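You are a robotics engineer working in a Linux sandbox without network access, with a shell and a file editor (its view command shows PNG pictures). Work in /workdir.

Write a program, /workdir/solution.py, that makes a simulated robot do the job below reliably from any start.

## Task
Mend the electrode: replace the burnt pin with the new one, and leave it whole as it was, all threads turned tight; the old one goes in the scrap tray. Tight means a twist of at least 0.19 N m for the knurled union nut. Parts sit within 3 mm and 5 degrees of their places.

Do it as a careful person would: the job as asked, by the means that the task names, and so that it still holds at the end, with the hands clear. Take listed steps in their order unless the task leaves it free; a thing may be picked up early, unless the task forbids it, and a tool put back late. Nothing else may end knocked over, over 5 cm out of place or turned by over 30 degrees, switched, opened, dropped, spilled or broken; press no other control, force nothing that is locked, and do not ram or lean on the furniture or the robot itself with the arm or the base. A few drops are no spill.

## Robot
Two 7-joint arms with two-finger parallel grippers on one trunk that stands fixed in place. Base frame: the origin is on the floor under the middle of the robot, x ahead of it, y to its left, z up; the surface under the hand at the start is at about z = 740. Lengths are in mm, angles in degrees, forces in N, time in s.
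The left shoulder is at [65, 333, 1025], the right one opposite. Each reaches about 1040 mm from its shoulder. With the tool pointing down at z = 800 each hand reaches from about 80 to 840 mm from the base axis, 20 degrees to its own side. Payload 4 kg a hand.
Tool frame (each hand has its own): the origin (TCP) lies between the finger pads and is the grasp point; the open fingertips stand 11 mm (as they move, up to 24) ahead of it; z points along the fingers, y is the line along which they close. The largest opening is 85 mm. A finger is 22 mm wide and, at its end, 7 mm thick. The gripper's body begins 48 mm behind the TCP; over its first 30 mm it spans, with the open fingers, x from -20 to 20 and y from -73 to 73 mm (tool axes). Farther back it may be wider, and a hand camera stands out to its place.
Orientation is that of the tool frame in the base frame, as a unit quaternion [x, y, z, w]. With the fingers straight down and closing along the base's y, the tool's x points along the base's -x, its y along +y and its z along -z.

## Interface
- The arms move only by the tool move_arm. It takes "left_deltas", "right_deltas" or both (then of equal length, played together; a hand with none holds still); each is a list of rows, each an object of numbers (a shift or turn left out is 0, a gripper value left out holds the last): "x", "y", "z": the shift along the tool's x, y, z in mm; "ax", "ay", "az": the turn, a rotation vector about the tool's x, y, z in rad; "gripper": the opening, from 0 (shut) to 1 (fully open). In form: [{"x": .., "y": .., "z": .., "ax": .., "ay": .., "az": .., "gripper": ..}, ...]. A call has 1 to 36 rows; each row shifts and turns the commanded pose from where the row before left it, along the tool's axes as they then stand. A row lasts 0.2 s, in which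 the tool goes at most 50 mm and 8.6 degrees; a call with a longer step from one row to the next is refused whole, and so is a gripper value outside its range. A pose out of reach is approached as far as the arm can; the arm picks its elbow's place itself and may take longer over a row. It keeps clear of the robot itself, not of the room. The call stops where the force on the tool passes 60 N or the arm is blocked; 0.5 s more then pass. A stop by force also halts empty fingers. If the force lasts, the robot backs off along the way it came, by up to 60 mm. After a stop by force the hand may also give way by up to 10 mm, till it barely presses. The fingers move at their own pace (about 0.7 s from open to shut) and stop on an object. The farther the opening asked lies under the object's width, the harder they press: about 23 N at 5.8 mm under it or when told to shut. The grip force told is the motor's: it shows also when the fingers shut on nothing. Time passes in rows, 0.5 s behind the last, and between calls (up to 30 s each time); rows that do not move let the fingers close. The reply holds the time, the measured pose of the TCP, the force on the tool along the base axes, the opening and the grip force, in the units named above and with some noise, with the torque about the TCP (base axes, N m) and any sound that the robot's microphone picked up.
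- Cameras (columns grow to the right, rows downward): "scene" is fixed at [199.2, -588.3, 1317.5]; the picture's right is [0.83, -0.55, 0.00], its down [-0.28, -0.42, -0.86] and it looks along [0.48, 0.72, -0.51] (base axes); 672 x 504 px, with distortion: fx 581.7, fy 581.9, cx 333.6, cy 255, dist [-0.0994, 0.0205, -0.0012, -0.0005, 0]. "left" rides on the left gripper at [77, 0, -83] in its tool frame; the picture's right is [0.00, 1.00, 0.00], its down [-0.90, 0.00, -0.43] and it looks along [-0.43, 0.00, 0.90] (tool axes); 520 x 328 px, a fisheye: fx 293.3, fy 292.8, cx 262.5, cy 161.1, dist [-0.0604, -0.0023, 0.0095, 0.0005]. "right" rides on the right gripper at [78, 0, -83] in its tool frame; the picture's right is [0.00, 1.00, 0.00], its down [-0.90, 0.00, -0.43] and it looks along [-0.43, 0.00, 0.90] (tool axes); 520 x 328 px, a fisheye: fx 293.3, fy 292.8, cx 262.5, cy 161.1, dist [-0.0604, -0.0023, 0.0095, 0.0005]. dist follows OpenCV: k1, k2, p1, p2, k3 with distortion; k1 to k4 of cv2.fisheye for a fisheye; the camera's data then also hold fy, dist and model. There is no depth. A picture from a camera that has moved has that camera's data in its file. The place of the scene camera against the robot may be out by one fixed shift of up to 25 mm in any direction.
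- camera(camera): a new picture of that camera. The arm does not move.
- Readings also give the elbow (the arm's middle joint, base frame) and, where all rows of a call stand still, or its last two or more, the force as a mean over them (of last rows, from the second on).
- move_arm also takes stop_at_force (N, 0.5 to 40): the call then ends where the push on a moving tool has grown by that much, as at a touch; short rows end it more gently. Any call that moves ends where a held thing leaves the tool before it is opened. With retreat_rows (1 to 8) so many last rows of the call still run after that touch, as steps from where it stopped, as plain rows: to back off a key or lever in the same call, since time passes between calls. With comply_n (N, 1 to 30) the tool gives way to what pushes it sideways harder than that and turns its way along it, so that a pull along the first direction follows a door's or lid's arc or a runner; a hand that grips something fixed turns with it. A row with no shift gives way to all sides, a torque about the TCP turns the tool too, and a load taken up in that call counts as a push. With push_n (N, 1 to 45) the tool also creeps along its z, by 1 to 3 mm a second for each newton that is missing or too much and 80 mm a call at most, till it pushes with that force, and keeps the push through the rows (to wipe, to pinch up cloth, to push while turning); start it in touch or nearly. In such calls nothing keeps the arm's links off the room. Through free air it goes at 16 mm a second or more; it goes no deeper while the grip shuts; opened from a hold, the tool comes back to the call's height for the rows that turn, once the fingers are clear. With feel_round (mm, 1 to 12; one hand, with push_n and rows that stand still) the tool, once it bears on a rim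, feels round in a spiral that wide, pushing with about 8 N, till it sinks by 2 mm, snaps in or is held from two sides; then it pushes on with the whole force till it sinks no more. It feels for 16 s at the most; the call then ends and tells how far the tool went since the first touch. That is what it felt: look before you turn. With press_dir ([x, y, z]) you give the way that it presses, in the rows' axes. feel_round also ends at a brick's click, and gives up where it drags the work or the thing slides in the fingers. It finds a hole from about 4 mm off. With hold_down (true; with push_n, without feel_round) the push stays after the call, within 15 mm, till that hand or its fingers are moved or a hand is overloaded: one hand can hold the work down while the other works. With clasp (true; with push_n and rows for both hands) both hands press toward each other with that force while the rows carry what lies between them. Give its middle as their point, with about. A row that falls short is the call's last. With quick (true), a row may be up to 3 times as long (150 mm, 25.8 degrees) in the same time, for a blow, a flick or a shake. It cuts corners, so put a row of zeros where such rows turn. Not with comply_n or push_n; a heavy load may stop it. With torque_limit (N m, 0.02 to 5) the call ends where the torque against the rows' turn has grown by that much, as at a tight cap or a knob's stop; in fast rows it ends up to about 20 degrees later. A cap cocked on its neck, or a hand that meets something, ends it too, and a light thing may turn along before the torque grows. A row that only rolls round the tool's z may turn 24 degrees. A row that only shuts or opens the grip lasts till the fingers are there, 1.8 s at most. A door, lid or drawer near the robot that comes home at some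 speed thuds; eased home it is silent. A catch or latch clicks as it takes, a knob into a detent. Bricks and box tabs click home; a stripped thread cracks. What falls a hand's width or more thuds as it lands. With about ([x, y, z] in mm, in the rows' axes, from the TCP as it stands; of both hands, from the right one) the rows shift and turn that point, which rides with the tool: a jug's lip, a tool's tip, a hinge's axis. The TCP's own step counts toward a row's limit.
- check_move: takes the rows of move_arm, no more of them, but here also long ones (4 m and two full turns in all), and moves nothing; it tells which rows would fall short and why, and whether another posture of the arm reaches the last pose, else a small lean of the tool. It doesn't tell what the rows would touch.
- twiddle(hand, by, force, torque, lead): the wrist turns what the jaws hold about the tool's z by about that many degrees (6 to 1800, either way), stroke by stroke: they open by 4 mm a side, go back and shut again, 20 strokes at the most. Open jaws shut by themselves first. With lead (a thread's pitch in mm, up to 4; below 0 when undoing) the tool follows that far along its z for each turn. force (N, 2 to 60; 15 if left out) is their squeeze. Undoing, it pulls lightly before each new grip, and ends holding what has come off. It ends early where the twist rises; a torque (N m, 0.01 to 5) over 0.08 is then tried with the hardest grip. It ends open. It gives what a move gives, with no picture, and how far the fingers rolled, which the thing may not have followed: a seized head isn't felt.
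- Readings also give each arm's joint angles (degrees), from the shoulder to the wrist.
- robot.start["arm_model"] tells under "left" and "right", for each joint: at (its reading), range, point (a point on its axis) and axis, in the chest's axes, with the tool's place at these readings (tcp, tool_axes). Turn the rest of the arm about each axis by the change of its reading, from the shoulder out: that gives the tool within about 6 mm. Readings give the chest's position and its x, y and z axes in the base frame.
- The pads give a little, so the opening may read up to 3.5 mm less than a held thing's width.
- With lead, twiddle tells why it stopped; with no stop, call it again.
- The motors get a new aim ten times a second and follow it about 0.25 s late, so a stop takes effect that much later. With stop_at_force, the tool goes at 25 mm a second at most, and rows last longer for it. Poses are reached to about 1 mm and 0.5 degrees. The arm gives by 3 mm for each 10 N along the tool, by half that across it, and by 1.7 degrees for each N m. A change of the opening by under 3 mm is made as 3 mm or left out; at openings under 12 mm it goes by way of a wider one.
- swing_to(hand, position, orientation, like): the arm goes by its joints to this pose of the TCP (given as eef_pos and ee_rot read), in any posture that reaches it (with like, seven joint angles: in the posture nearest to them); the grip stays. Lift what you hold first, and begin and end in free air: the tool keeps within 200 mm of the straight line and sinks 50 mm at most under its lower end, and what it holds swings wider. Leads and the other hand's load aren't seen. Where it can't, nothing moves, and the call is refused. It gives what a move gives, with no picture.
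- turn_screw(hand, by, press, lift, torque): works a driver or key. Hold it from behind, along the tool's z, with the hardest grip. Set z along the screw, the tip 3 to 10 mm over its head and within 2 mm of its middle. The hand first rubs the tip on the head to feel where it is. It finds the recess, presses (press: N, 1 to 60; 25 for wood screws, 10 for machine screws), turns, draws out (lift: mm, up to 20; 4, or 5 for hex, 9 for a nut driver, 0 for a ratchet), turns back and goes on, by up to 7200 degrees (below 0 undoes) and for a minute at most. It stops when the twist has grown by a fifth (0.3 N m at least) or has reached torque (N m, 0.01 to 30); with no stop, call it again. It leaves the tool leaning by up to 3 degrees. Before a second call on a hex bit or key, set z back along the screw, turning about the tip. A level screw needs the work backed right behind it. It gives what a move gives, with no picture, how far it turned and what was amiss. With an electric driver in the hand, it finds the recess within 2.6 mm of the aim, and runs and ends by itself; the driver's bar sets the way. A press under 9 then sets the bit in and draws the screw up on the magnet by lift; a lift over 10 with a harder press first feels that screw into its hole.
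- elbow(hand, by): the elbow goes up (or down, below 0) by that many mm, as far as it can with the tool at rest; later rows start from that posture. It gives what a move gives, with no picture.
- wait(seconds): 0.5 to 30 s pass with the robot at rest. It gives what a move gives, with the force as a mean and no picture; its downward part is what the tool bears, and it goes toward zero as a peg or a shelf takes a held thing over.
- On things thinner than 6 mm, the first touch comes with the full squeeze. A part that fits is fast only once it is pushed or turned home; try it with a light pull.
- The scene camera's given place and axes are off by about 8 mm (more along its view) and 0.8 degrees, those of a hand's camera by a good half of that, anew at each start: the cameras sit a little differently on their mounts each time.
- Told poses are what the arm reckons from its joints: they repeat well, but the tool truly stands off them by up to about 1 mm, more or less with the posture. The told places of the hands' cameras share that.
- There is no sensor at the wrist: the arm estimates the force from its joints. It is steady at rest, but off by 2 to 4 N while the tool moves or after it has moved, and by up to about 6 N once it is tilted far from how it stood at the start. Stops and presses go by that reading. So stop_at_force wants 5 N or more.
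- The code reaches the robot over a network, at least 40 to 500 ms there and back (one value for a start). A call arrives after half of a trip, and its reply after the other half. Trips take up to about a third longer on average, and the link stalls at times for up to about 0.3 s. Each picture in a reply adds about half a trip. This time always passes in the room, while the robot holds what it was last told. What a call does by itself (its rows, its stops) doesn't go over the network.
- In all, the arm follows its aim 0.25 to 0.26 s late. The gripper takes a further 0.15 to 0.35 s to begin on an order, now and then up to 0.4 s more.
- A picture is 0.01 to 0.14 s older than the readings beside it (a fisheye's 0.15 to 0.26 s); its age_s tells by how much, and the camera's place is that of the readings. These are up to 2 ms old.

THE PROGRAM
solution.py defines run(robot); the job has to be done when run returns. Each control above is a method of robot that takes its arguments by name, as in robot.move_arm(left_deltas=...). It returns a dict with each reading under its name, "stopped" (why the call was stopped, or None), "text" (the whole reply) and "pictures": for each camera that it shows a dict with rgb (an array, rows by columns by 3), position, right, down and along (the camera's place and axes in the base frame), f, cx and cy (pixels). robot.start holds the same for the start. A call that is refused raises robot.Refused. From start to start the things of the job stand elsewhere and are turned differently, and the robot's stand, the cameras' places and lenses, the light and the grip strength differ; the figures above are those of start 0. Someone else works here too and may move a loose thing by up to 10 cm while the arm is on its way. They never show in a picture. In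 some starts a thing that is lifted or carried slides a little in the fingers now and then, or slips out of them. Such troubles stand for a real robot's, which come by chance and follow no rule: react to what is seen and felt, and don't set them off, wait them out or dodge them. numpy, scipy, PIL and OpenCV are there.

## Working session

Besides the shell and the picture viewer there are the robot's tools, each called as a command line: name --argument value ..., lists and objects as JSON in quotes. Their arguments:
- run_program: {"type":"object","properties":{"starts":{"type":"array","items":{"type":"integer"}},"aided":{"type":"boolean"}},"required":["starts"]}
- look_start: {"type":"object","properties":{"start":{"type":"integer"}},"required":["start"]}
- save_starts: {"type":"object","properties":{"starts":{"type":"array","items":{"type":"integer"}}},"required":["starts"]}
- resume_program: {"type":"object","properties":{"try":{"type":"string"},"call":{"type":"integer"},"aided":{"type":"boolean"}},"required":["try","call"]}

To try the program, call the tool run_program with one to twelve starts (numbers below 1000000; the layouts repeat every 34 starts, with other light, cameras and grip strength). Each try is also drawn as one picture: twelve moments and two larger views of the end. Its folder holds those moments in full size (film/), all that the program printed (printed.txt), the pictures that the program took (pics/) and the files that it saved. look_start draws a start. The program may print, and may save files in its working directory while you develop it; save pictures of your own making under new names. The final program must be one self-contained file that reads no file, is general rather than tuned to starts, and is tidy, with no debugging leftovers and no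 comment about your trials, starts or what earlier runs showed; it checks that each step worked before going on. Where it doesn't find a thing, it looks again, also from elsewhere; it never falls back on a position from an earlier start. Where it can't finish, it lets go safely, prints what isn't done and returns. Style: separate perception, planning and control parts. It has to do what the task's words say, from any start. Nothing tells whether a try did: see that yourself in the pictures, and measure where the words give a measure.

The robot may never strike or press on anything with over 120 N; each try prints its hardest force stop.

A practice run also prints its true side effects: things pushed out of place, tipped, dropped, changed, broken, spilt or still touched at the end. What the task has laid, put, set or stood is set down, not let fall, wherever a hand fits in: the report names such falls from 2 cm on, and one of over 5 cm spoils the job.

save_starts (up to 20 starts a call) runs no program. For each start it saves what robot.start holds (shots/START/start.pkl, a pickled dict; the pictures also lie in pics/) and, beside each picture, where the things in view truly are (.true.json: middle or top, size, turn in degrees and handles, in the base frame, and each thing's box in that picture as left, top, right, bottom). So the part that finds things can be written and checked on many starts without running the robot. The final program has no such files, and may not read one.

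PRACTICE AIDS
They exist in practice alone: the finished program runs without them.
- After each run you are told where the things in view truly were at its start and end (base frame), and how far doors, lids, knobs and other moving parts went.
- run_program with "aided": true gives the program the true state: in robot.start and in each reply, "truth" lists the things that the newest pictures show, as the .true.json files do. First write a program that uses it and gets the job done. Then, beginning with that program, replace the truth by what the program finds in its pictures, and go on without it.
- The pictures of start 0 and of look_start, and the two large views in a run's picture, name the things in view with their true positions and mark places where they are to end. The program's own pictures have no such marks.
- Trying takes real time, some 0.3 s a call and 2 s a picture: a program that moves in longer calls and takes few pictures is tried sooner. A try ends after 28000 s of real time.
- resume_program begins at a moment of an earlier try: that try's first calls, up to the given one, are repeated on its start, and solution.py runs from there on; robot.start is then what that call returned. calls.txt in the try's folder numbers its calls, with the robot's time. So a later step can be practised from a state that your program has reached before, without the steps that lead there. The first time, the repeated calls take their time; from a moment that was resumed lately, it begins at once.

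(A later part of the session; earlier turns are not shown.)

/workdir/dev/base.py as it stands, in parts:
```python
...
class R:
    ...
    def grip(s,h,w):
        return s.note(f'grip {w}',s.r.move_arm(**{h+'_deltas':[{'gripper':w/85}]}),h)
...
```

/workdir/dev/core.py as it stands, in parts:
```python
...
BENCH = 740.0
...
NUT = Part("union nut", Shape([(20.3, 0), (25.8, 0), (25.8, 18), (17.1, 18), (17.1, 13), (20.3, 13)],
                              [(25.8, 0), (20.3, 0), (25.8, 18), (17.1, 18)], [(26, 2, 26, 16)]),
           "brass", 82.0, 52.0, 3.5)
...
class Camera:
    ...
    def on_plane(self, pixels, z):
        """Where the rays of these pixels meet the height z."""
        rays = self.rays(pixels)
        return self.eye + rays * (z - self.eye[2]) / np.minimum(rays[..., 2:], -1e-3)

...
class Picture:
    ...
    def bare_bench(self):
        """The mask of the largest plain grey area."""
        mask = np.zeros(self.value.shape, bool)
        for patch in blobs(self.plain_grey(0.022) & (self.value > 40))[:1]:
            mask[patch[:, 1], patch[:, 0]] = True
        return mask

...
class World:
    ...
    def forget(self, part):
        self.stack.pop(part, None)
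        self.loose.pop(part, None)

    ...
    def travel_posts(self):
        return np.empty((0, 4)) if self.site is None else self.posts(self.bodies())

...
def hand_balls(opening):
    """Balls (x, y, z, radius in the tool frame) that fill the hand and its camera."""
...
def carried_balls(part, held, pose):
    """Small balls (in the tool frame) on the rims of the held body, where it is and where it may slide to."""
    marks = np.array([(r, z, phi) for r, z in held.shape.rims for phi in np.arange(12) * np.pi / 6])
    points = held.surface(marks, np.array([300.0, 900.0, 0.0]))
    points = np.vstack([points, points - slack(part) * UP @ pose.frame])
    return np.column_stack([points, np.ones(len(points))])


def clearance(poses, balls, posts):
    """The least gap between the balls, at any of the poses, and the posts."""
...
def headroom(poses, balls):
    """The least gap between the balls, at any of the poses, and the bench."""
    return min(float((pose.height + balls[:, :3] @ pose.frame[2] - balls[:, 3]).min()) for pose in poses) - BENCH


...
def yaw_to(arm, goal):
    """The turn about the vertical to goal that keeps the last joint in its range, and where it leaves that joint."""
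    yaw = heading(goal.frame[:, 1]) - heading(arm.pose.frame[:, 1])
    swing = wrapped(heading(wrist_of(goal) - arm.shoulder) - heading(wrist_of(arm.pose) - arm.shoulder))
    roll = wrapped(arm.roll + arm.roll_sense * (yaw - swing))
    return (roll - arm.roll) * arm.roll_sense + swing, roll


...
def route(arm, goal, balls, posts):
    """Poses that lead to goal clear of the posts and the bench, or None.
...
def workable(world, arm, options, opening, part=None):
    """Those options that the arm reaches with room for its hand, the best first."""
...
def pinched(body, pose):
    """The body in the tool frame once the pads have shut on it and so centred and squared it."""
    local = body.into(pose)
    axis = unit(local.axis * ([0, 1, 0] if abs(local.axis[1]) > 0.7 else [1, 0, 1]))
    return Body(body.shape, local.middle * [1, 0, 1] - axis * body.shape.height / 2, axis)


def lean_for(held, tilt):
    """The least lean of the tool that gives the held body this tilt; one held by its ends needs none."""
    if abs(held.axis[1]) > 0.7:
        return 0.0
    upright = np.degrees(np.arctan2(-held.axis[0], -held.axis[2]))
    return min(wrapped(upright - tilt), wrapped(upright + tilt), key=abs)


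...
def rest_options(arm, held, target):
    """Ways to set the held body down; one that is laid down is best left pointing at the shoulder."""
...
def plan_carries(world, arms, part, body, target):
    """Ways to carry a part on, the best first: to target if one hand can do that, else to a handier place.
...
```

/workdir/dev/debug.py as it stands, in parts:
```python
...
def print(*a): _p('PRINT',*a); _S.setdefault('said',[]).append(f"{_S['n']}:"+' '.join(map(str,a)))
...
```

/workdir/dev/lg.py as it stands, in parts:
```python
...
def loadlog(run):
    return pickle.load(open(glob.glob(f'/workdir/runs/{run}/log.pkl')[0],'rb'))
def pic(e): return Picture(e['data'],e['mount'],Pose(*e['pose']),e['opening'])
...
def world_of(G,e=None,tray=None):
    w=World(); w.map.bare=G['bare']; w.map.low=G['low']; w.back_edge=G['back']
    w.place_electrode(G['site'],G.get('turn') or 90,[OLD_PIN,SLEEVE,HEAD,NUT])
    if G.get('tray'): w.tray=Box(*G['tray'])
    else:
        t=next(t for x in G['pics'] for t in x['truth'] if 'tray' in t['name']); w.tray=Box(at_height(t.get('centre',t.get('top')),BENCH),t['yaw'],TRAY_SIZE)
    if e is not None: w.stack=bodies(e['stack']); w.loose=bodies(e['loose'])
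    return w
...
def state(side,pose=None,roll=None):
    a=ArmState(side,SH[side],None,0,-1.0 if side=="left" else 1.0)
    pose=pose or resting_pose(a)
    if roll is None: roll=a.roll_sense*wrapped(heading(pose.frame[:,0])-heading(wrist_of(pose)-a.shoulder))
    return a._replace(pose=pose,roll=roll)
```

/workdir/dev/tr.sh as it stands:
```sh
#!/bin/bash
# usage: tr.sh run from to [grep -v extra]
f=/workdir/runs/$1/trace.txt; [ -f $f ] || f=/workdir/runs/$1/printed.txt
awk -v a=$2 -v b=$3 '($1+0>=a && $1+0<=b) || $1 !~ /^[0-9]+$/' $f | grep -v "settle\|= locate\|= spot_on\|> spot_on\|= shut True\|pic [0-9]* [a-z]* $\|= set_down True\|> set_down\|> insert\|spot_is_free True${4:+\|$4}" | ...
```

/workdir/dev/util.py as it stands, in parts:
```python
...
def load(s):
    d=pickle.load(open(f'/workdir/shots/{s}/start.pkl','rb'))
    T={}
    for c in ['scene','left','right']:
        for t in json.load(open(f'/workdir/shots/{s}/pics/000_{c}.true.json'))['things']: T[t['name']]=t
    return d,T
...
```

```bash
cd /workdir/dev; grep -h "PRINT\|find_askew.*on nut" ../runs/018_start22/trace.txt ../runs/018_start26/trace.txt ../runs/018_start15/trace.txt| cut -c1-190
```

```text
 112  220.8 PRINT Trying again, because DROP r head.
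 241  428.0 PRINT Trying again, because DROP sleeve.
 318  545.3 PRINT Trying again, because DROP r head.
 348  594.0 PRINT Trying again, because DROP r head.
 453  774.1 PRINT Trying again, because DROP on nut.
 468  790.5   = find_askew (0.79, B(mid=[639.1, -110.2, 862.4] tilt=55.5 hd=-87)) [7.7s]  [('on nut', [640.0, -110.0, 863.0], 54, -172.0)]
 479  826.2 PRINT Trying again, because there is no place to set the union nut down.
 499  865.7   = find_askew (0.71, B(mid=[639.4, -109.8, 861.6] tilt=56.0 hd=-87)) [8.8s]  [('on nut', [640.0, -110.0, 863.0], 54, -172.0)]
 511  905.7 PRINT Trying again, because there is no place to set the union nut down.
 526  925.1   = find_askew (0.79, B(mid=[639.2, -110.1, 862.8] tilt=56.7 hd=-90)) [7.8s]  [('on nut', [640.0, -110.0, 863.0], 55, -169.0)]
 536  960.2 PRINT Trying again, because there is no place to set the union nut down.
 556  989.3   = find_askew (0.68, B(mid=[638.1, -109.9, 862.1] tilt=56.2 hd=-88)) [7.8s]  [('on nut', [639.0, -110.0, 863.0], 55, -170.0)]
 567 1029.2 PRINT Trying again, because there is no place to set the union nut down.
 585 1050.4   = find_askew (0.70, B(mid=[637.3, -110.2, 862.1] tilt=55.6 hd=-88)) [7.0s]  [('on nut', [638.0, -110.0, 863.0], 54, -169.0)]
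 594 1074.8 PRINT Trying again, because the union nut slipped out of the fingers.
 617 1102.9   = find_askew (0.65, B(mid=[635.7, -113.3, 864.2] tilt=64.0 hd=-110)) [8.1s]  [('on nut', [636.0, -113.0, 865.0], 63, -178.0)]
 701 1208.2   = find_askew (0.63, B(mid=[635.6, -112.9, 863.8] tilt=64.7 hd=-110)) [8.2s]  [('on nut', [636.0, -113.0, 865.0], 63, -178.0)]
 710 1231.7   = find_askew (0.01, B(mid=[524.3, -285.6, 799.8] tilt=90.0 hd=-149)) [7.7s]  [('on nut', [636.0, -113.0, 865.0], 63, -178.0)]
 719 1251.7   = find_askew (0.04, B(mid=[641.4, -100.7, 812.4] tilt=0.0 hd=-113)) [14.2s]  [('on nut', [636.0, -113.0, 865.0], 63, -178.0)]
 729 1284.9 PRINT Trying again, because the union nut slipped out of the fingers.
 745 1305.7   = find_askew (0.80, B(mid=[638.5, -110.4, 862.5] tilt=55.8 hd=-109)) [7.9s]  [('on nut', [639.0, -110.0, 863.0], 55, -175.0)]
 820 1469.4 PRINT Trying again, because it found no way there; nothing moved.
 112  221.3 PRINT Trying again, because DROP r head.
 192  363.1 PRINT Trying again, because DROP nt pin.
 260  509.8 PRINT Trying again, because the burnt pin slipped out of the fingers.
 321  606.5 PRINT Trying again, because DROP ew pin.
 423  776.0 PRINT Trying again, because the copper head is no longer where it was.
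 468  841.5 PRINT Trying again, because DROP on nut.
 483  861.9   = find_askew (0.84, B(mid=[638.1, 103.1, 858.0] tilt=37.9 hd=126)) [7.0s]  [('on nut', [638.0, 103.0, 859.0], 37, 160.0)]
 498  897.4 PRINT Trying again, because DROP on nut.
 518  926.3   = find_askew (0.81, B(mid=[631.4, 94.7, 861.9] tilt=56.2 hd=-142)) [7.0s]  [('on nut', [631.0, 94.0, 863.0], 55, 108.0)]
 529  962.2 PRINT Trying again, because there is no place to set the union nut down.
 544  987.2   = find_askew (0.82, B(mid=[631.8, 95.5, 861.2] tilt=55.8 hd=-142)) [7.2s]  [('on nut', [631.0, 95.0, 863.0], 55, 109.0)]
 554 1021.4 PRINT Trying again, because there is no place to set the union nut down.
 577 1052.5   = find_askew (0.82, B(mid=[630.7, 94.4, 861.3] tilt=56.5 hd=-142)) [11.8s]  [('on nut', [630.0, 94.0, 863.0], 55, 109.0)]
 588 1093.3 PRINT Trying again, because there is no place to set the union nut down.
 603 1113.7   = find_askew (0.83, B(mid=[631.8, 94.8, 861.9] tilt=56.6 hd=-142)) [7.3s]  [('on nut', [631.0, 94.0, 863.0], 55, 108.0)]
 613 1149.0 PRINT Trying again, because there is no place to set the union nut down.
 633 1177.8   = find_askew (0.83, B(mid=[632.1, 94.7, 861.4] tilt=56.4 hd=-141)) [7.9s]  [('on nut', [631.0, 95.0, 863.0], 55, 109.0)]
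  90  192.9 PRINT Trying again, because DROP on nut.
 105  208.6   = find_askew (0.85, B(mid=[636.8, -98.8, 859.3] tilt=33.9 hd=163)) [7.4s]  [('on nut', [637.0, -99.0, 859.0], 33, 161.0)]
 116  241.6 PRINT Trying again, because there is no place to set the union nut down.
 136  267.4   = find_askew (0.84, B(mid=[636.9, -98.8, 859.4] tilt=33.7 hd=162)) [8.3s]  [('on nut', [637.0, -99.0, 859.0], 33, 161.0)]
 151  302.4 PRINT Trying again, because DROP on nut.
 166  317.2   = find_askew (0.04, B(mid=[631.3, -95.9, 806.3] tilt=90.0 hd=-29)) [7.7s]  [('on nut', [389.0, 96.0, 749.0], 180, 50.0)]
 214  403.2 PRINT Trying again, because DROP sleeve.
 243  444.5 PRINT Trying again, because DROP nt pin.
 312  549.6 PRINT Trying again, because DROP ew pin.
```

```bash
cd /workdir/dev; cat > t19.py <<'EOF'
from lg import *
G=loadlog('018_start17')
i=[k for k,e in enumerate(G['pics']) if 834<=e['n']<=838][0]; e=G['pics'][i]
w=world_of(G,e); body=w.loose[NUT]; print(body.middle,body.tilt)
arms=[state('left'),state('right')]
for n,c in enumerate(plan_carries(w,arms,NUT,body,None)):
    o=c.options[0]; print(c.side,c.lean,tuple(c.grip.style),round(o.low.camera_side),len(c.targets))
    a=state(c.side); a=a._replace(pose=o.hover,roll=yaw_to(a,o.hover)[1])
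    hb=pinched(body,o.low); w2=world_of(G,e); w2.forget(NUT)
    for t in c.targets[:3]:
        os=workable(w2,a,rest_options(a,hb,t),51,NUT)
        balls=np.vstack([hand_balls(51),carried_balls(NUT,hb,o.hover)])
        print('   ',t.place,[(round(x.low.camera_side),round(lean_for(hb,t.tilt)),route(a,x.hover,balls,w2.travel_posts()) is not None, round(clearance([a.pose],balls,w2.travel_posts()),1), round(clearance([x.hover],balls,w2.travel_posts()),1), round(headroom([x.hover],balls),1)) for x in os[:4]])
    if n>2: break
EOF
python3 t19.py
```

```text
[689.74051921  99.51518105 858.47656864] 28.805874822550717
left 0 (False, 1.0, 0, 18) 10 8
    [560.  90. 740.] []
    [560. 150. 740.] []
    [560.  30. 740.] []
left 0 (False, 1.0, 0, 18) -170 8
    [560.  90. 740.] []
    [560. 150. 740.] []
    [560.  30. 740.] []
left -12 (False, 1.0, 0, 18) 10 8
    [560.  90. 740.] [(-46, 17, True, 15.0, 48.6, 58.3), (-66, 17, True, 15.0, 49.1, 58.3), (54, 17, True, 15.0, 49.0, 58.3), (-86, 17, True, 15.0, 58.1, 58.3)]
    [560. 150. 740.] [(40, 17, True, 15.0, 55.7, 58.3), (-60, 17, True, 15.0, 50.9, 58.3), (-80, 17, True, 15.0, 55.7, 58.3), (60, 17, True, 15.0, 60.5, 58.3)]
    [560.  30. 740.] [(-11, 17, True, 15.0, 56.4, 58.3), (-31, 17, True, 15.0, 63.8, 58.3), (-51, 17, True, 15.0, 68.2, 58.3), (-71, 17, True, 15.0, 73.0, 58.3)]
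left -24 (False, 1.0, 0, 18) 10 8
    [560.  90. 740.] [(-46, 5, True, 15.0, 60.2, 58.3), (-26, 5, True, 15.0, 46.9, 58.3), (-66, 5, True, 15.0, 54.6, 58.3), (-86, 5, True, 15.0, 56.7, 58.3)]
    [560. 150. 740.] [(20, 5, True, 15.0, 63.8, 58.3), (-60, 5, True, 15.0, 62.6, 58.3), (40, 5, True, 15.0, 64.5, 58.3), (-80, 5, True, 15.0, 64.7, 58.3)]
    [560.  30. 740.] [(-11, 5, True, 15.0, 68.4, 58.3), (-31, 5, True, 15.0, 72.7, 58.3), (-51, 5, True, 15.0, 70.6, 58.3), (-71, 5, True, 15.0, 73.0, 58.3)]
```

```bash
cd /workdir/dev; ./tr.sh 018_start24 250 680 'find_part \[0\|swing\|free_hand\|spot_askew\|reach O\|(0.00' | cut -c1-180
```

```text
 251 521.0 = creep True p=[665.3,111.7,793.2] F=[-1.5,0.1,0.5] T=-0.04 w=34.3 j7=-59.5 
 253 525.5 = creep True p=[666.2,111.7,842.7] F=[-1.8,0,-1.9] T=-0.01 w=9.7 j7=-59.4 
 257 532.6 | move_arm heard: thud
 257 532.6 DROP new pin 24
 258 534.8 = creep True p=[618.6,-7.9,939.3] F=[-1.4,0.1,-0.4] T=-0.01 w=17.6 j7=-23.6 
 260 537.4 = creep True p=[618.7,-7.9,939.3] F=[-1.5,0.1,-0.5] T=-0.01 w=35.6 j7=-23.6 
 260 537.4 PRINT Trying again,because DROP ew pin.
 260 537.4 > locate new pin
 266 547.8 = find_on_electrode (0.12,B(mid=[640.9,0,860.8] tilt=0.0 hd=0)) [('ew pin',[120,35,152],90,-146.0)]
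 278 569.4 = confirm_loose (0.28,B(mid=[619.4,3.7,804.4] tilt=90.0 hd=-93)) [('ew pin',[120,35,152],90,-146.0)]
 278 569.4 = find_askew (0.43,B(mid=[619.4,3.7,804.4] tilt=90.0 hd=-93)) [12.7s] [('ew pin',[120,35,152],90,-146.0)]
 284 590.4 = find_part [(0.50,B(mid=[602.1,30.3,752] tilt=90.0 hd=-87)) (0.48,B(mid=[679,31.1,752] tilt=90.0 hd=-95))] [('ew pin',[120,35,152],90,-146.0)]
 296 605.5 = find_part [(0.48,B(mid=[681.5,19.9,752] tilt=90.0 hd=167))] [('ew pin',[120,35,152],90,-146.0)]
 323 647.7 = find_part [(0.45,B(mid=[735.6,84.4,752] tilt=90.0 hd=119))] []
 353 690.7 = find_part [(0.46,B(mid=[704.5,-2.1,752] tilt=90.0 hd=92))] []
 362 707.0 = find_on_electrode (0.10,B(mid=[640.9,0.1,860.6] tilt=0.0 hd=0)) []
 371 720.6 = confirm_loose (0.20,B(mid=[665.5,5.6,821] tilt=90.0 hd=-73)) []
 371 720.6 = find_askew (0.47,B(mid=[666.2,5.3,821.8] tilt=59.1 hd=-75)) [11.8s] []
 389 780.2 = confirm_loose (0.21,B(mid=[610.2,-22.5,792.9] tilt=90.0 hd=90)) []
 389 780.2 = find_askew (0.36,B(mid=[603.9,-26,783.1] tilt=117.4 hd=97)) [19.6s] []
 389 780.2 PRINT Trying again,because no hand can take the new pin from where it is.
 389 780.2 > withdraw
 391 805.9 = creep True p=[640.5,0,930.6] F=[0.4,0.1,-2.1] T=-0.13 w=52.4 j7=29.5 
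 394 812.5 > locate new pin
 397 817.1 = find_on_electrode (0.14,B(mid=[640.9,0,860.8] tilt=0.0 hd=0)) []
 409 838.9 = confirm_loose (0.35,B(mid=[641.9,-0.7,791.1] tilt=90.0 hd=1)) []
 409 838.9 = find_askew (0.39,B(mid=[641.9,-0.7,791.1] tilt=90.0 hd=1)) [11.6s] []
 415 859.4 = find_part [(0.48,B(mid=[679.1,31.1,752] tilt=90.0 hd=-95)) (0.47,B(mid=[604.7,54.5,772] tilt=0.0 hd=106))] []
 427 874.7 = find_part [(0.45,B(mid=[681.2,20.2,752] tilt=90.0 hd=167))] []
 481 955.8 = find_part [(0.46,B(mid=[704.7,-2.5,752] tilt=90.0 hd=92))] []
 490 971.7 = find_on_electrode (0.10,B(mid=[640.8,0,860.7] tilt=0.0 hd=0)) []
 499 985.5 = confirm_loose (0.27,B(mid=[663.4,-5.5,799.8] tilt=90.0 hd=74)) []
 499 985.5 = find_askew (0.41,B(mid=[664.1,-5.6,799.8] tilt=108.9 hd=81)) [12.7s] []
 517 1049.2 = confirm_loose (0.23,B(mid=[665.2,20.2,801.8] tilt=0.0 hd=141)) []
 517 1049.2 = find_askew (0.46,B(mid=[667,19.4,803.7] tilt=17.1 hd=-24)) [19.9s] []
 517 1049.2 PRINT Trying again,because no hand can take the new pin from where it is.
 517 1049.2 > locate new pin
 520 1076.7 = find_on_electrode (0.10,B(mid=[640.8,0,860.5] tilt=0.0 hd=0)) []
 532 1098.2 = confirm_loose (0.26,B(mid=[614.6,27.3,775.9] tilt=90.0 hd=-88)) []
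 532 1098.2 = find_askew (0.39,B(mid=[612.1,28.8,766.6] tilt=99.8 hd=-89)) [12.8s] []
 535 1116.6 = find_part [(0.49,B(mid=[738,86.2,752] tilt=90.0 hd=103))] []
 541 1123.7 = find_part [(0.51,B(mid=[602.2,30.4,752] tilt=90.0 hd=-86)) (0.49,B(mid=[679.1,30.8,752] tilt=90.0 hd=-95))] []
 562 1150.5 = find_part [(0.48,B(mid=[618.5,-20,752] tilt=90.0 hd=30))] []
 571 1164.3 = find_part [(0.49,B(mid=[661.3,12.2,752] tilt=90.0 hd=-151))] []
 583 1187.5 = find_part [(0.55,B(mid=[739.6,87.1,752] tilt=90.0 hd=102))] []
 610 1224.6 = find_part [(0.45,B(mid=[616,11.5,752] tilt=90.0 hd=-32))] []
 613 1230.1 = find_part [(0.47,B(mid=[662.2,-46.5,752] tilt=90.0 hd=-179))] []
 616 1234.7 = confirm_loose (0.44,B(mid=[662.1,-46.7,752] tilt=90.0 hd=179)) []
 625 1245.9 = confirm_loose (0.21,B(mid=[633.4,-23.4,779.2] tilt=90.0 hd=-14)) []
 625 1245.9 = find_askew (0.38,B(mid=[635.2,-24.3,779.8] tilt=109.7 hd=-18)) [21.3s] []
 628 1271.7 = find_part [(0.46,B(mid=[705.6,-9.7,752] tilt=90.0 hd=94))] []
 631 1276.7 = find_part [(0.52,B(mid=[739.1,87,752] tilt=90.0 hd=103))] []
 634 1280.2 = confirm_loose (0.37,B(mid=[738,84.3,760.8] tilt=90.0 hd=100)) []
 643 1289.3 = confirm_loose (0.03,B(mid=[676,37.2,778.7] tilt=90.0 hd=-93)) []
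 643 1289.3 = find_askew (0.30,B(mid=[676,37.2,778.7] tilt=90.0 hd=-93)) [20.4s] []
 649 1320.8 = find_on_electrode (0.10,B(mid=[640.9,0,860.6] tilt=0.0 hd=0)) []
 658 1334.7 = confirm_loose (0.20,B(mid=[664.9,7.1,829.8] tilt=90.0 hd=-76)) []
 658 1334.7 = find_askew (0.44,B(mid=[666.6,5.4,822.9] tilt=60.0 hd=-72)) [13.7s] []
 676 1402.4 = confirm_loose (0.02,B(mid=[657.9,20.9,769] tilt=90.0 hd=-151)) []
 676 1402.4 = find_askew (0.37,B(mid=[657.3,21,769.1] tilt=161.3 hd=-147)) [22.5s] []
 676 1402.4 ! locate Trouble the new pin is nowhere to be seen
 676 1402.4 PRINT Stopped,because the new pin is nowhere to be seen. Not done: set the new pin in the holder; put the sleeve back; put the copper head back; do the union nut up tig
 676 1402.4 > withdraw
 678 1429.8 = creep True p=[666.7,19.5,930.3] F=[1.4,-1.1,0.2] T=-0.04 w=70.4 j7=-120.7 
```

View /workdir/runs/018_start24/film.png

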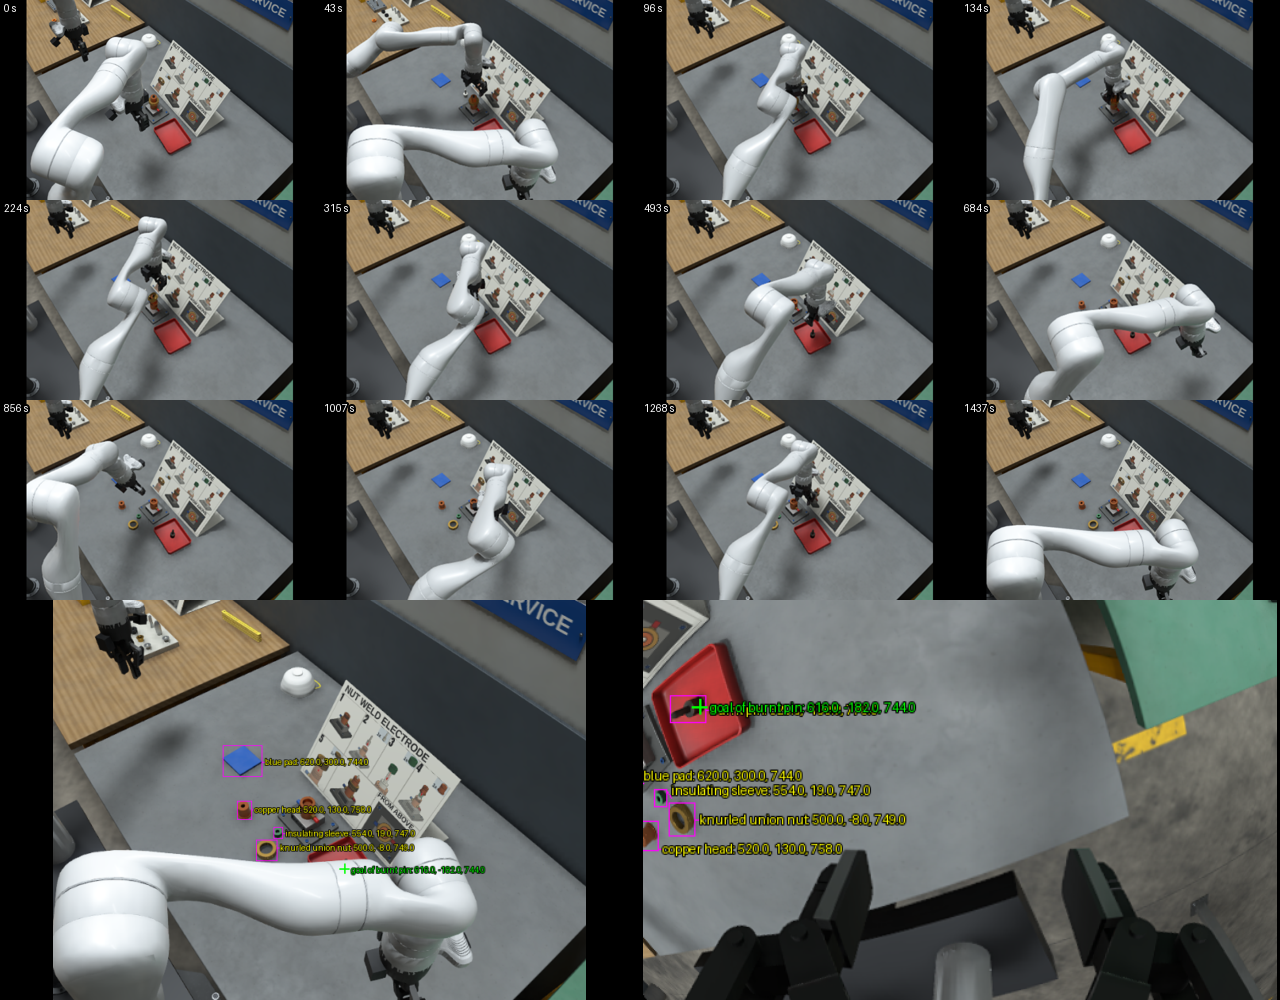

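```bash
cd /workdir/dev; ./tr.sh 018_start17 900 1100 'find_part \[0\|swing\|free_hand\|spot_askew\|creep True\|(0.00' | cut -c1-170 | head -130;  ./tr.sh 018_start17 735 750 | cut -c1-200
```

```text
 900 1720.4 pic 186 left held B(mid=[561.4,91.2,821.5] tilt=0.1 hd=-108) in hand B(mid=[-5,0,17.5] tilt=163.5 hd=-180)[('on nut',[562,91,823],1,-26.0)]
 903 1729.0 > locate union nut
 905 1731.1 = reach O(low=[560,90,910] side=-46 lean=-0) left j=[15,41,-19,74,13,66,10] 
 906 1731.1 = find_part [(0.85,B(mid=[561.6,91.3,749] tilt=0.0 hd=-48))] [('on nut',[561,91,749],0,-27.0)]
 908 1736.3 = reach O(low=[561.6,91.3,869] side=74 lean=-0) left j=[31,42,10,77,-7,60,-94] 
 909 1736.3 = confirm_loose (0.85,B(mid=[561.7,91.5,749] tilt=0.0 hd=-37)) [('on nut',[561,91,749],0,-27.0)]
 909 1736.3 > locate copper head
 911 1739.3 = reach O(low=[698.1,140.4,938.9] side=80 lean=24) left j=[6,56,1,40,-25,85,-82] 
 912 1739.3 = find_on_electrode (0.81,B(mid=[691.1,100.4,847.6] tilt=0.0 hd=0)) [('r head',[691,100,848],0,159.0)]
 912 1739.3 > locate union nut
 914 1744.0 = reach O(low=[561.7,91.5,910] side=-6 lean=-0) left j=[21,39,-6,74,4,66,-22] 
 915 1744.0 = find_part [(0.85,B(mid=[562,91.4,749] tilt=0.0 hd=-16))] [('on nut',[561,91,749],0,-27.0)]
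 917 1749.6 = reach O(low=[562,91.4,869] side=-146 lean=-0) left j=[5,48,-39,77,31,65,97] 
 918 1749.6 = confirm_loose (0.85,B(mid=[561.7,91.1,749] tilt=0.0 hd=-27)) [('on nut',[561,91,749],0,-27.0)]
 921 1757.9 > pick right union nut (False,1,0,18)
 924 1764.2 = reach O(low=[561.7,91.1,764.3] side=40 lean=-0) right j=[33,61,-17,51,15,68,-7] 
 929 1773.5 > put right union nut (False,1,0,18)
 931 1775.2 = reach O(low=[560.3,90.2,764.5] side=40 lean=-0) right j=[33,59,-18,50,16,72,-7] 
 932 1775.2 pic 193 right held B(mid=[560.1,90.3,820.9] tilt=0.2 hd=-18) in hand B(mid=[-0.3,0,15.5] tilt=180.0 hd=-0)[('on nut',[559,90,821],0,-27.0)]
 935 1784.0 > locate union nut
 940 1794.1 = reach O(low=[560,90,910] side=-6 lean=-0) left j=[18,40,-13,74,9,66,-26] 
 941 1794.1 = find_part [(0.85,B(mid=[560.1,89.9,749] tilt=0.0 hd=47))] [('on nut',[559,90,749],0,-27.0)]
 943 1799.3 = reach O(low=[560.1,89.9,869] side=-126 lean=-0) left j=[4,49,-42,76,33,66,76] 
 944 1799.3 = confirm_loose (0.85,B(mid=[560.1,89.5,749] tilt=0.0 hd=-27)) [('on nut',[559,90,749],0,-27.0)]
 947 1807.5 > pick right union nut (False,1,0,18)
 949 1812.7 = reach O(low=[560.1,89.5,764.3] side=40 lean=-0) right j=[33,61,-17,53,16,67,-8] 
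 954 1822.0 > put right union nut (False,1,0,18)
 956 1823.7 = reach O(low=[559.8,89.8,764.4] side=40 lean=-0) right j=[33,58,-17,51,15,71,-7] 
 957 1823.7 pic 197 right held B(mid=[560,90.2,820.4] tilt=0.1 hd=-118) in hand B(mid=[0.2,0,15.4] tilt=179.8 hd=0)[('on nut',[559,90,820],0,-27.0)]
 960 1832.4 > locate union nut
 965 1842.4 = reach O(low=[560,90,910] side=-6 lean=-0) left j=[18,40,-13,74,9,66,-26] 
 966 1842.4 = find_part [(0.85,B(mid=[559.9,89.6,749] tilt=0.0 hd=36))] [('on nut',[559,90,749],0,-27.0)]
 968 1847.6 = reach O(low=[559.9,89.6,869] side=-126 lean=-0) left j=[4,49,-42,76,33,66,76] 
 969 1847.6 = confirm_loose (0.85,B(mid=[559.6,89.2,749] tilt=0.0 hd=-5)) [('on nut',[559,90,749],0,-27.0)]
 972 1855.8 > pick right union nut (False,1,0,18)
 974 1861.0 = reach O(low=[559.6,89.2,764.3] side=40 lean=-0) right j=[33,61,-16,52,15,67,-7] 
 979 1870.4 > put right union nut (False,1,0,18)
 981 1872.0 = reach O(low=[560.6,90.5,764] side=40 lean=0) right j=[33,59,-16,50,15,72,-7] 
 982 1872.0 pic 201 right held B(mid=[560.4,89.9,821.6] tilt=0.1 hd=-91) in hand B(mid=[-0.8,0,15] tilt=179.9 hd=-180)[('on nut',[559,90,821],0,-28.0)]
 985 1880.9 > locate union nut
 990 1890.8 = reach O(low=[560,90,910] side=-6 lean=-0) left j=[18,40,-12,74,9,66,-26] 
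 991 1890.8 = find_part [(0.86,B(mid=[560.7,90,749] tilt=0.0 hd=-1))] [('on nut',[559,90,749],0,-28.0)]
 993 1896.4 = reach O(low=[560.7,90,869] side=-146 lean=-0) left j=[2,50,-45,77,36,67,94] 
 994 1896.4 = confirm_loose (0.85,B(mid=[559.9,89.5,749] tilt=0.0 hd=-106)) [('on nut',[559,90,749],0,-28.0)]
 997 1905.2 > pick right union nut (False,1,0,18)
 999 1910.4 = reach O(low=[559.9,89.5,764.3] side=40 lean=-0) right j=[33,61,-17,52,16,67,-7] 
1004 1919.7 > put right union nut (False,1,0,18)
1006 1921.4 = reach O(low=[560.1,90.1,764.3] side=40 lean=0) right j=[33,59,-17,50,15,72,-6] 
1007 1921.4 pic 205 right held B(mid=[560.5,89.8,821.1] tilt=0.1 hd=-118) in hand B(mid=[-0.1,0,15.3] tilt=179.8 hd=180)[('on nut',[559,90,821],0,-27.0)]
1010 1930.1 > locate union nut
1015 1940.0 = reach O(low=[560,90,910] side=-6 lean=-0) left j=[18,40,-13,74,9,66,-26] 
1016 1940.0 = find_part [(0.85,B(mid=[560.3,90.2,749] tilt=0.0 hd=55))] [('on nut',[559,90,749],0,-27.0)]
1018 1945.1 = reach O(low=[560.3,90.2,869] side=-126 lean=-0) left j=[4,49,-42,76,34,66,75] 
1019 1945.1 = confirm_loose (0.84,B(mid=[559.8,89.5,749] tilt=0.0 hd=-59)) [('on nut',[559,90,749],0,-27.0)]
1022 1953.3 > pick right union nut (False,1,0,18)
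1024 1958.5 = reach O(low=[559.8,89.5,764.3] side=40 lean=-0) right j=[33,61,-17,52,16,67,-8] 
1029 1967.7 > put right union nut (False,1,0,18)
1031 1969.3 = reach O(low=[560.2,90.1,764.1] side=40 lean=0) right j=[33,59,-17,50,15,71,-7] 
1032 1969.3 pic 209 right held B(mid=[560.1,90,820.7] tilt=0.1 hd=-140) in hand B(mid=[-0.2,0,15.1] tilt=179.9 hd=180)[('on nut',[559,90,821],0,-27.0)]
1035 1978.0 > locate union nut
1040 1988.1 = reach O(low=[560,90,910] side=-6 lean=-0) left j=[18,40,-13,74,9,66,-26] 
1041 1988.1 = find_part [(0.86,B(mid=[559.9,90.1,749] tilt=0.0 hd=-0))] [('on nut',[559,90,749],0,-27.0)]
1043 1993.3 = reach O(low=[559.9,90.1,869] side=-126 lean=-0) left j=[4,49,-41,77,33,66,76] 
1044 1993.3 = confirm_loose (0.86,B(mid=[559.9,89.7,749] tilt=0.0 hd=-103)) [('on nut',[559,90,749],0,-27.0)]
1047 2001.6 > pick right union nut (False,1,0,18)
1049 2007.3 = reach O(low=[559.9,89.7,764.3] side=40 lean=-0) right j=[33,61,-17,53,16,67,-7] 
1054 2017.5 > put right union nut (False,1,0,18)
1056 2019.2 | move_arm stopped in row 3 (right hand): the held thing left the tool; the commanded pose is now the measured one
1056 2019.2 ! reach Mishap the union nut slipped out of the fingers
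1056 2019.2 ! put Mishap the union nut slipped out of the fingers
1058 2025.6 PRINT Trying again,because the union nut slipped out of the fingers.
1058 2025.6 > withdraw
1063 2033.8 > locate union nut
1065 2037.8 = reach O(low=[560.9,90.1,910] side=-6 lean=-0) left j=[17,40,-14,74,10,66,-27] 
1066 2037.8 = find_part [(0.85,B(mid=[557.3,86.1,749] tilt=0.0 hd=-9))] [('on nut',[556,86,749],0,-50.0)]
1068 2043.0 = reach O(low=[557.3,86.1,869] side=-126 lean=-0) left j=[3,50,-44,76,35,67,75] 
1069 2043.0 = confirm_loose (0.86,B(mid=[557.2,86,749] tilt=0.0 hd=-66)) [('on nut',[556,86,749],0,-50.0)]
1069 2043.0 > locate copper head
1071 2045.7 = reach O(low=[670.5,65.3,938.9] side=-120 lean=24) left j=[25,59,-29,39,47,91,75] 
1072 2045.7 = find_on_electrode (0.81,B(mid=[691,100.4,847.1] tilt=0.0 hd=0)) [('r head',[691,100,848],0,159.0)]
1072 2045.7 > locate union nut
1074 2049.6 = reach O(low=[557.2,86,910] side=-66 lean=-0) left j=[8,44,-33,74,24,68,22] 
1075 2049.6 = find_part [(0.85,B(mid=[557.2,86,749] tilt=0.0 hd=-62))] [('on nut',[556,86,749],0,-50.0)]
1077 2054.7 = reach O(low=[557.2,86,869] side=54 lean=-0) left j=[24,42,-3,78,3,59,-82] 
1078 2054.7 = confirm_loose (0.85,B(mid=[557.2,86.5,749] tilt=0.0 hd=-15)) [('on nut',[556,86,749],0,-50.0)]
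1081 2061.5 > pick right union nut (False,1,0,18)
1084 2067.6 = reach O(low=[557.2,86.5,764.3] side=40 lean=-0) right j=[33,60,-17,54,16,66,-8] 
1089 2077.0 > put right union nut (False,1,0,18)
1091 2078.6 = reach O(low=[560,90,764.2] side=40 lean=-0) right j=[33,59,-17,51,15,71,-7] 
1092 2078.6 pic 219 right held B(mid=[559.8,90,821.4] tilt=0.1 hd=173) in hand B(mid=[0,0,15.2] tilt=179.9 hd=0)[('on nut',[559,90,821],0,-50.0)]
1095 2087.5 PRINT Stopped,because a step does not work out. Not done: do the union nut up tight; see that the burnt pin is still in the tray.
1095 2087.5 > withdraw
 737 1361.5 = creep True p=[552.3,75.4,769.5] F=[-0.2,-0.7,2.7] T=0.29 w=70.5 j7=28.5 
 739 1366.4 | move_arm stopped in row 12 (left hand): the held thing left the tool; the commanded pose is now the measured one
 739 1366.4 ! creep Mishap the union nut slipped out of the fingers
 739 1366.4 ! pick Mishap the union nut slipped out of the fingers
 739 1366.4 > free_hand left
 741 1373.4 = creep True p=[552.3,75.1,929] F=[1.3,-2.4,1.5] T=0.07 w=58.5 j7=40.5 
 741 1373.4 PRINT Trying again,because the union nut slipped out of the fingers.
 741 1373.4 > withdraw
 741 1373.4 > free_hand left
 743 1375.8 = creep True p=[552.2,75.1,928.8] F=[1.2,-2.4,1.5] T=0.06 w=76.4 j7=40.5 
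 745 1379.8 ! swing Refused it found no way there; nothing moved
 745 1379.8 PRINT The left hand is not back at rest,because it found no way there; nothing moved.
 745 1379.8 > locate union nut
 747 1384.2 = reach O(low=[552.6,74.9,910] side=92 lean=-0) left j=[3,49,-49,73,-143,-73,34] 
 748 1384.2 = find_part [(0.87,B(mid=[527.6,35.8,749] tilt=180.0 hd=-106))] [('on nut',[527,35,749],180,-17.0)]
 750 1388.5 = reach O(low=[527.6,35.8,869] side=-172 lean=-0) left j=[16,45,-28,77,-156,-62,-56] 
```

```bash
cd /workdir/dev; ./tr.sh 018_start22 800 830 | cut -c1-200; python3 - <<'EOF'
import pickle
s=pickle.load(open('/workdir/shots/0/start.pkl','rb'))
print(s['arm_model']['left']['range'])
from lg import *
G=loadlog('018_start24')
best=[]
for e in G['pics']:
    p=pic(e); m=np.argwhere(p.bare_bench())[:,::-1]
    if len(m):
        pts=p.camera.on_plane(m,BENCH); pts=pts[abs(pts[:,1])<500]
        if len(pts): best.append((round(np.percentile(pts[:,0],0.05)),e['n']))
print(sorted(best)[:12])
EOF
```

```text
 800 1414.4 = confirm_loose (0.84,B(mid=[499.4,-91.2,749] tilt=179.9 hd=-120)) [('on nut',[500,-91,749],180,99.0)]
 803 1421.9 = swing None p=[436.5,-501.3,1044.8] F=[1,0.2,0.1] T=0.02 w=70.0 j7=0.3 
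 803 1421.9 > pick left union nut (False,1,0,18)
 805 1427.9 = reach O(low=[490.3,-87.1,764.5] side=-24 lean=-55) left j=[40,55,-24,120,137,61,-155] 
 808 1432.2 = creep True p=[492.1,-83.8,764.7] F=[0.3,3.2,2.4] T=-0.10 w=70.5 j7=-158.6 
 810 1436.5 = creep True p=[491.8,-83.3,799.9] F=[1,0.9,0.6] T=-0.08 w=51.5 j7=-155.7 
 810 1436.5 > put left union nut (False,1,0,18)
 813 1448.1 = reach O(low=[509.1,-76.6,775.3] side=56 lean=35) left j=[18,55,-14,67,154,-64,109] 
 814 1448.1 pic 175 left held B(mid=[501.1,-89.4,837.5] tilt=89.9 hd=-124) in hand B(mid=[-7.8,0,17] tilt=55.0 hd=180)[('on nut',[500,-90,837],91,147.0)]
 815 1453.9 = creep True p=[510.1,-76.5,776.1] F=[0.8,0.3,4] T=0.03 w=51.5 j7=114.0 
 817 1456.7 > locate union nut
 820 1469.4 ! swing Refused it found no way there; nothing moved
 820 1469.4 ! locate Refused it found no way there; nothing moved
 820 1469.4 PRINT Trying again,because it found no way there; nothing moved.
 820 1469.4 > withdraw
 820 1469.4 > free_hand left
 822 1471.6 = creep True p=[442.7,503.6,1044.6] F=[1,0,-0.4] T=0.08 w=84.8 j7=-129.1 
 825 1485.6 = swing None p=[440.6,503.5,1044.5] F=[0.5,0.1,2] T=0.02 w=84.8 j7=1.3 
 825 1485.6 > locate union nut
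 827 1489.3 = reach O(low=[500,-90,910] side=9 lean=-0) right j=[18,34,-15,86,10,60,-28] 
 828 1489.3 = find_part [(0.81,B(mid=[494.5,-88.1,765.8] tilt=90.0 hd=-123))] [('on nut',[495,-87,766],90,146.0)]
 830 1493.9 = reach O(low=[494.5,-88.1,885.8] side=129 lean=-0) right j=[2,42,-46,89,33,62,73] 
[[-175.0, 175.0], [-126.0, 126.0], [-175.0, 175.0], [2.0, 145.0], [-175.0, 175.0], [-117.0, 117.0], [-175.0, 175.0]]
[(-186, 463), (-104, 317), (-86, 335), (-83, 353), (-82, 628), (-79, 481), (-52, 487), (-49, 646), (20, 595), (45, 427), (50, 296), (53, 553)]
```

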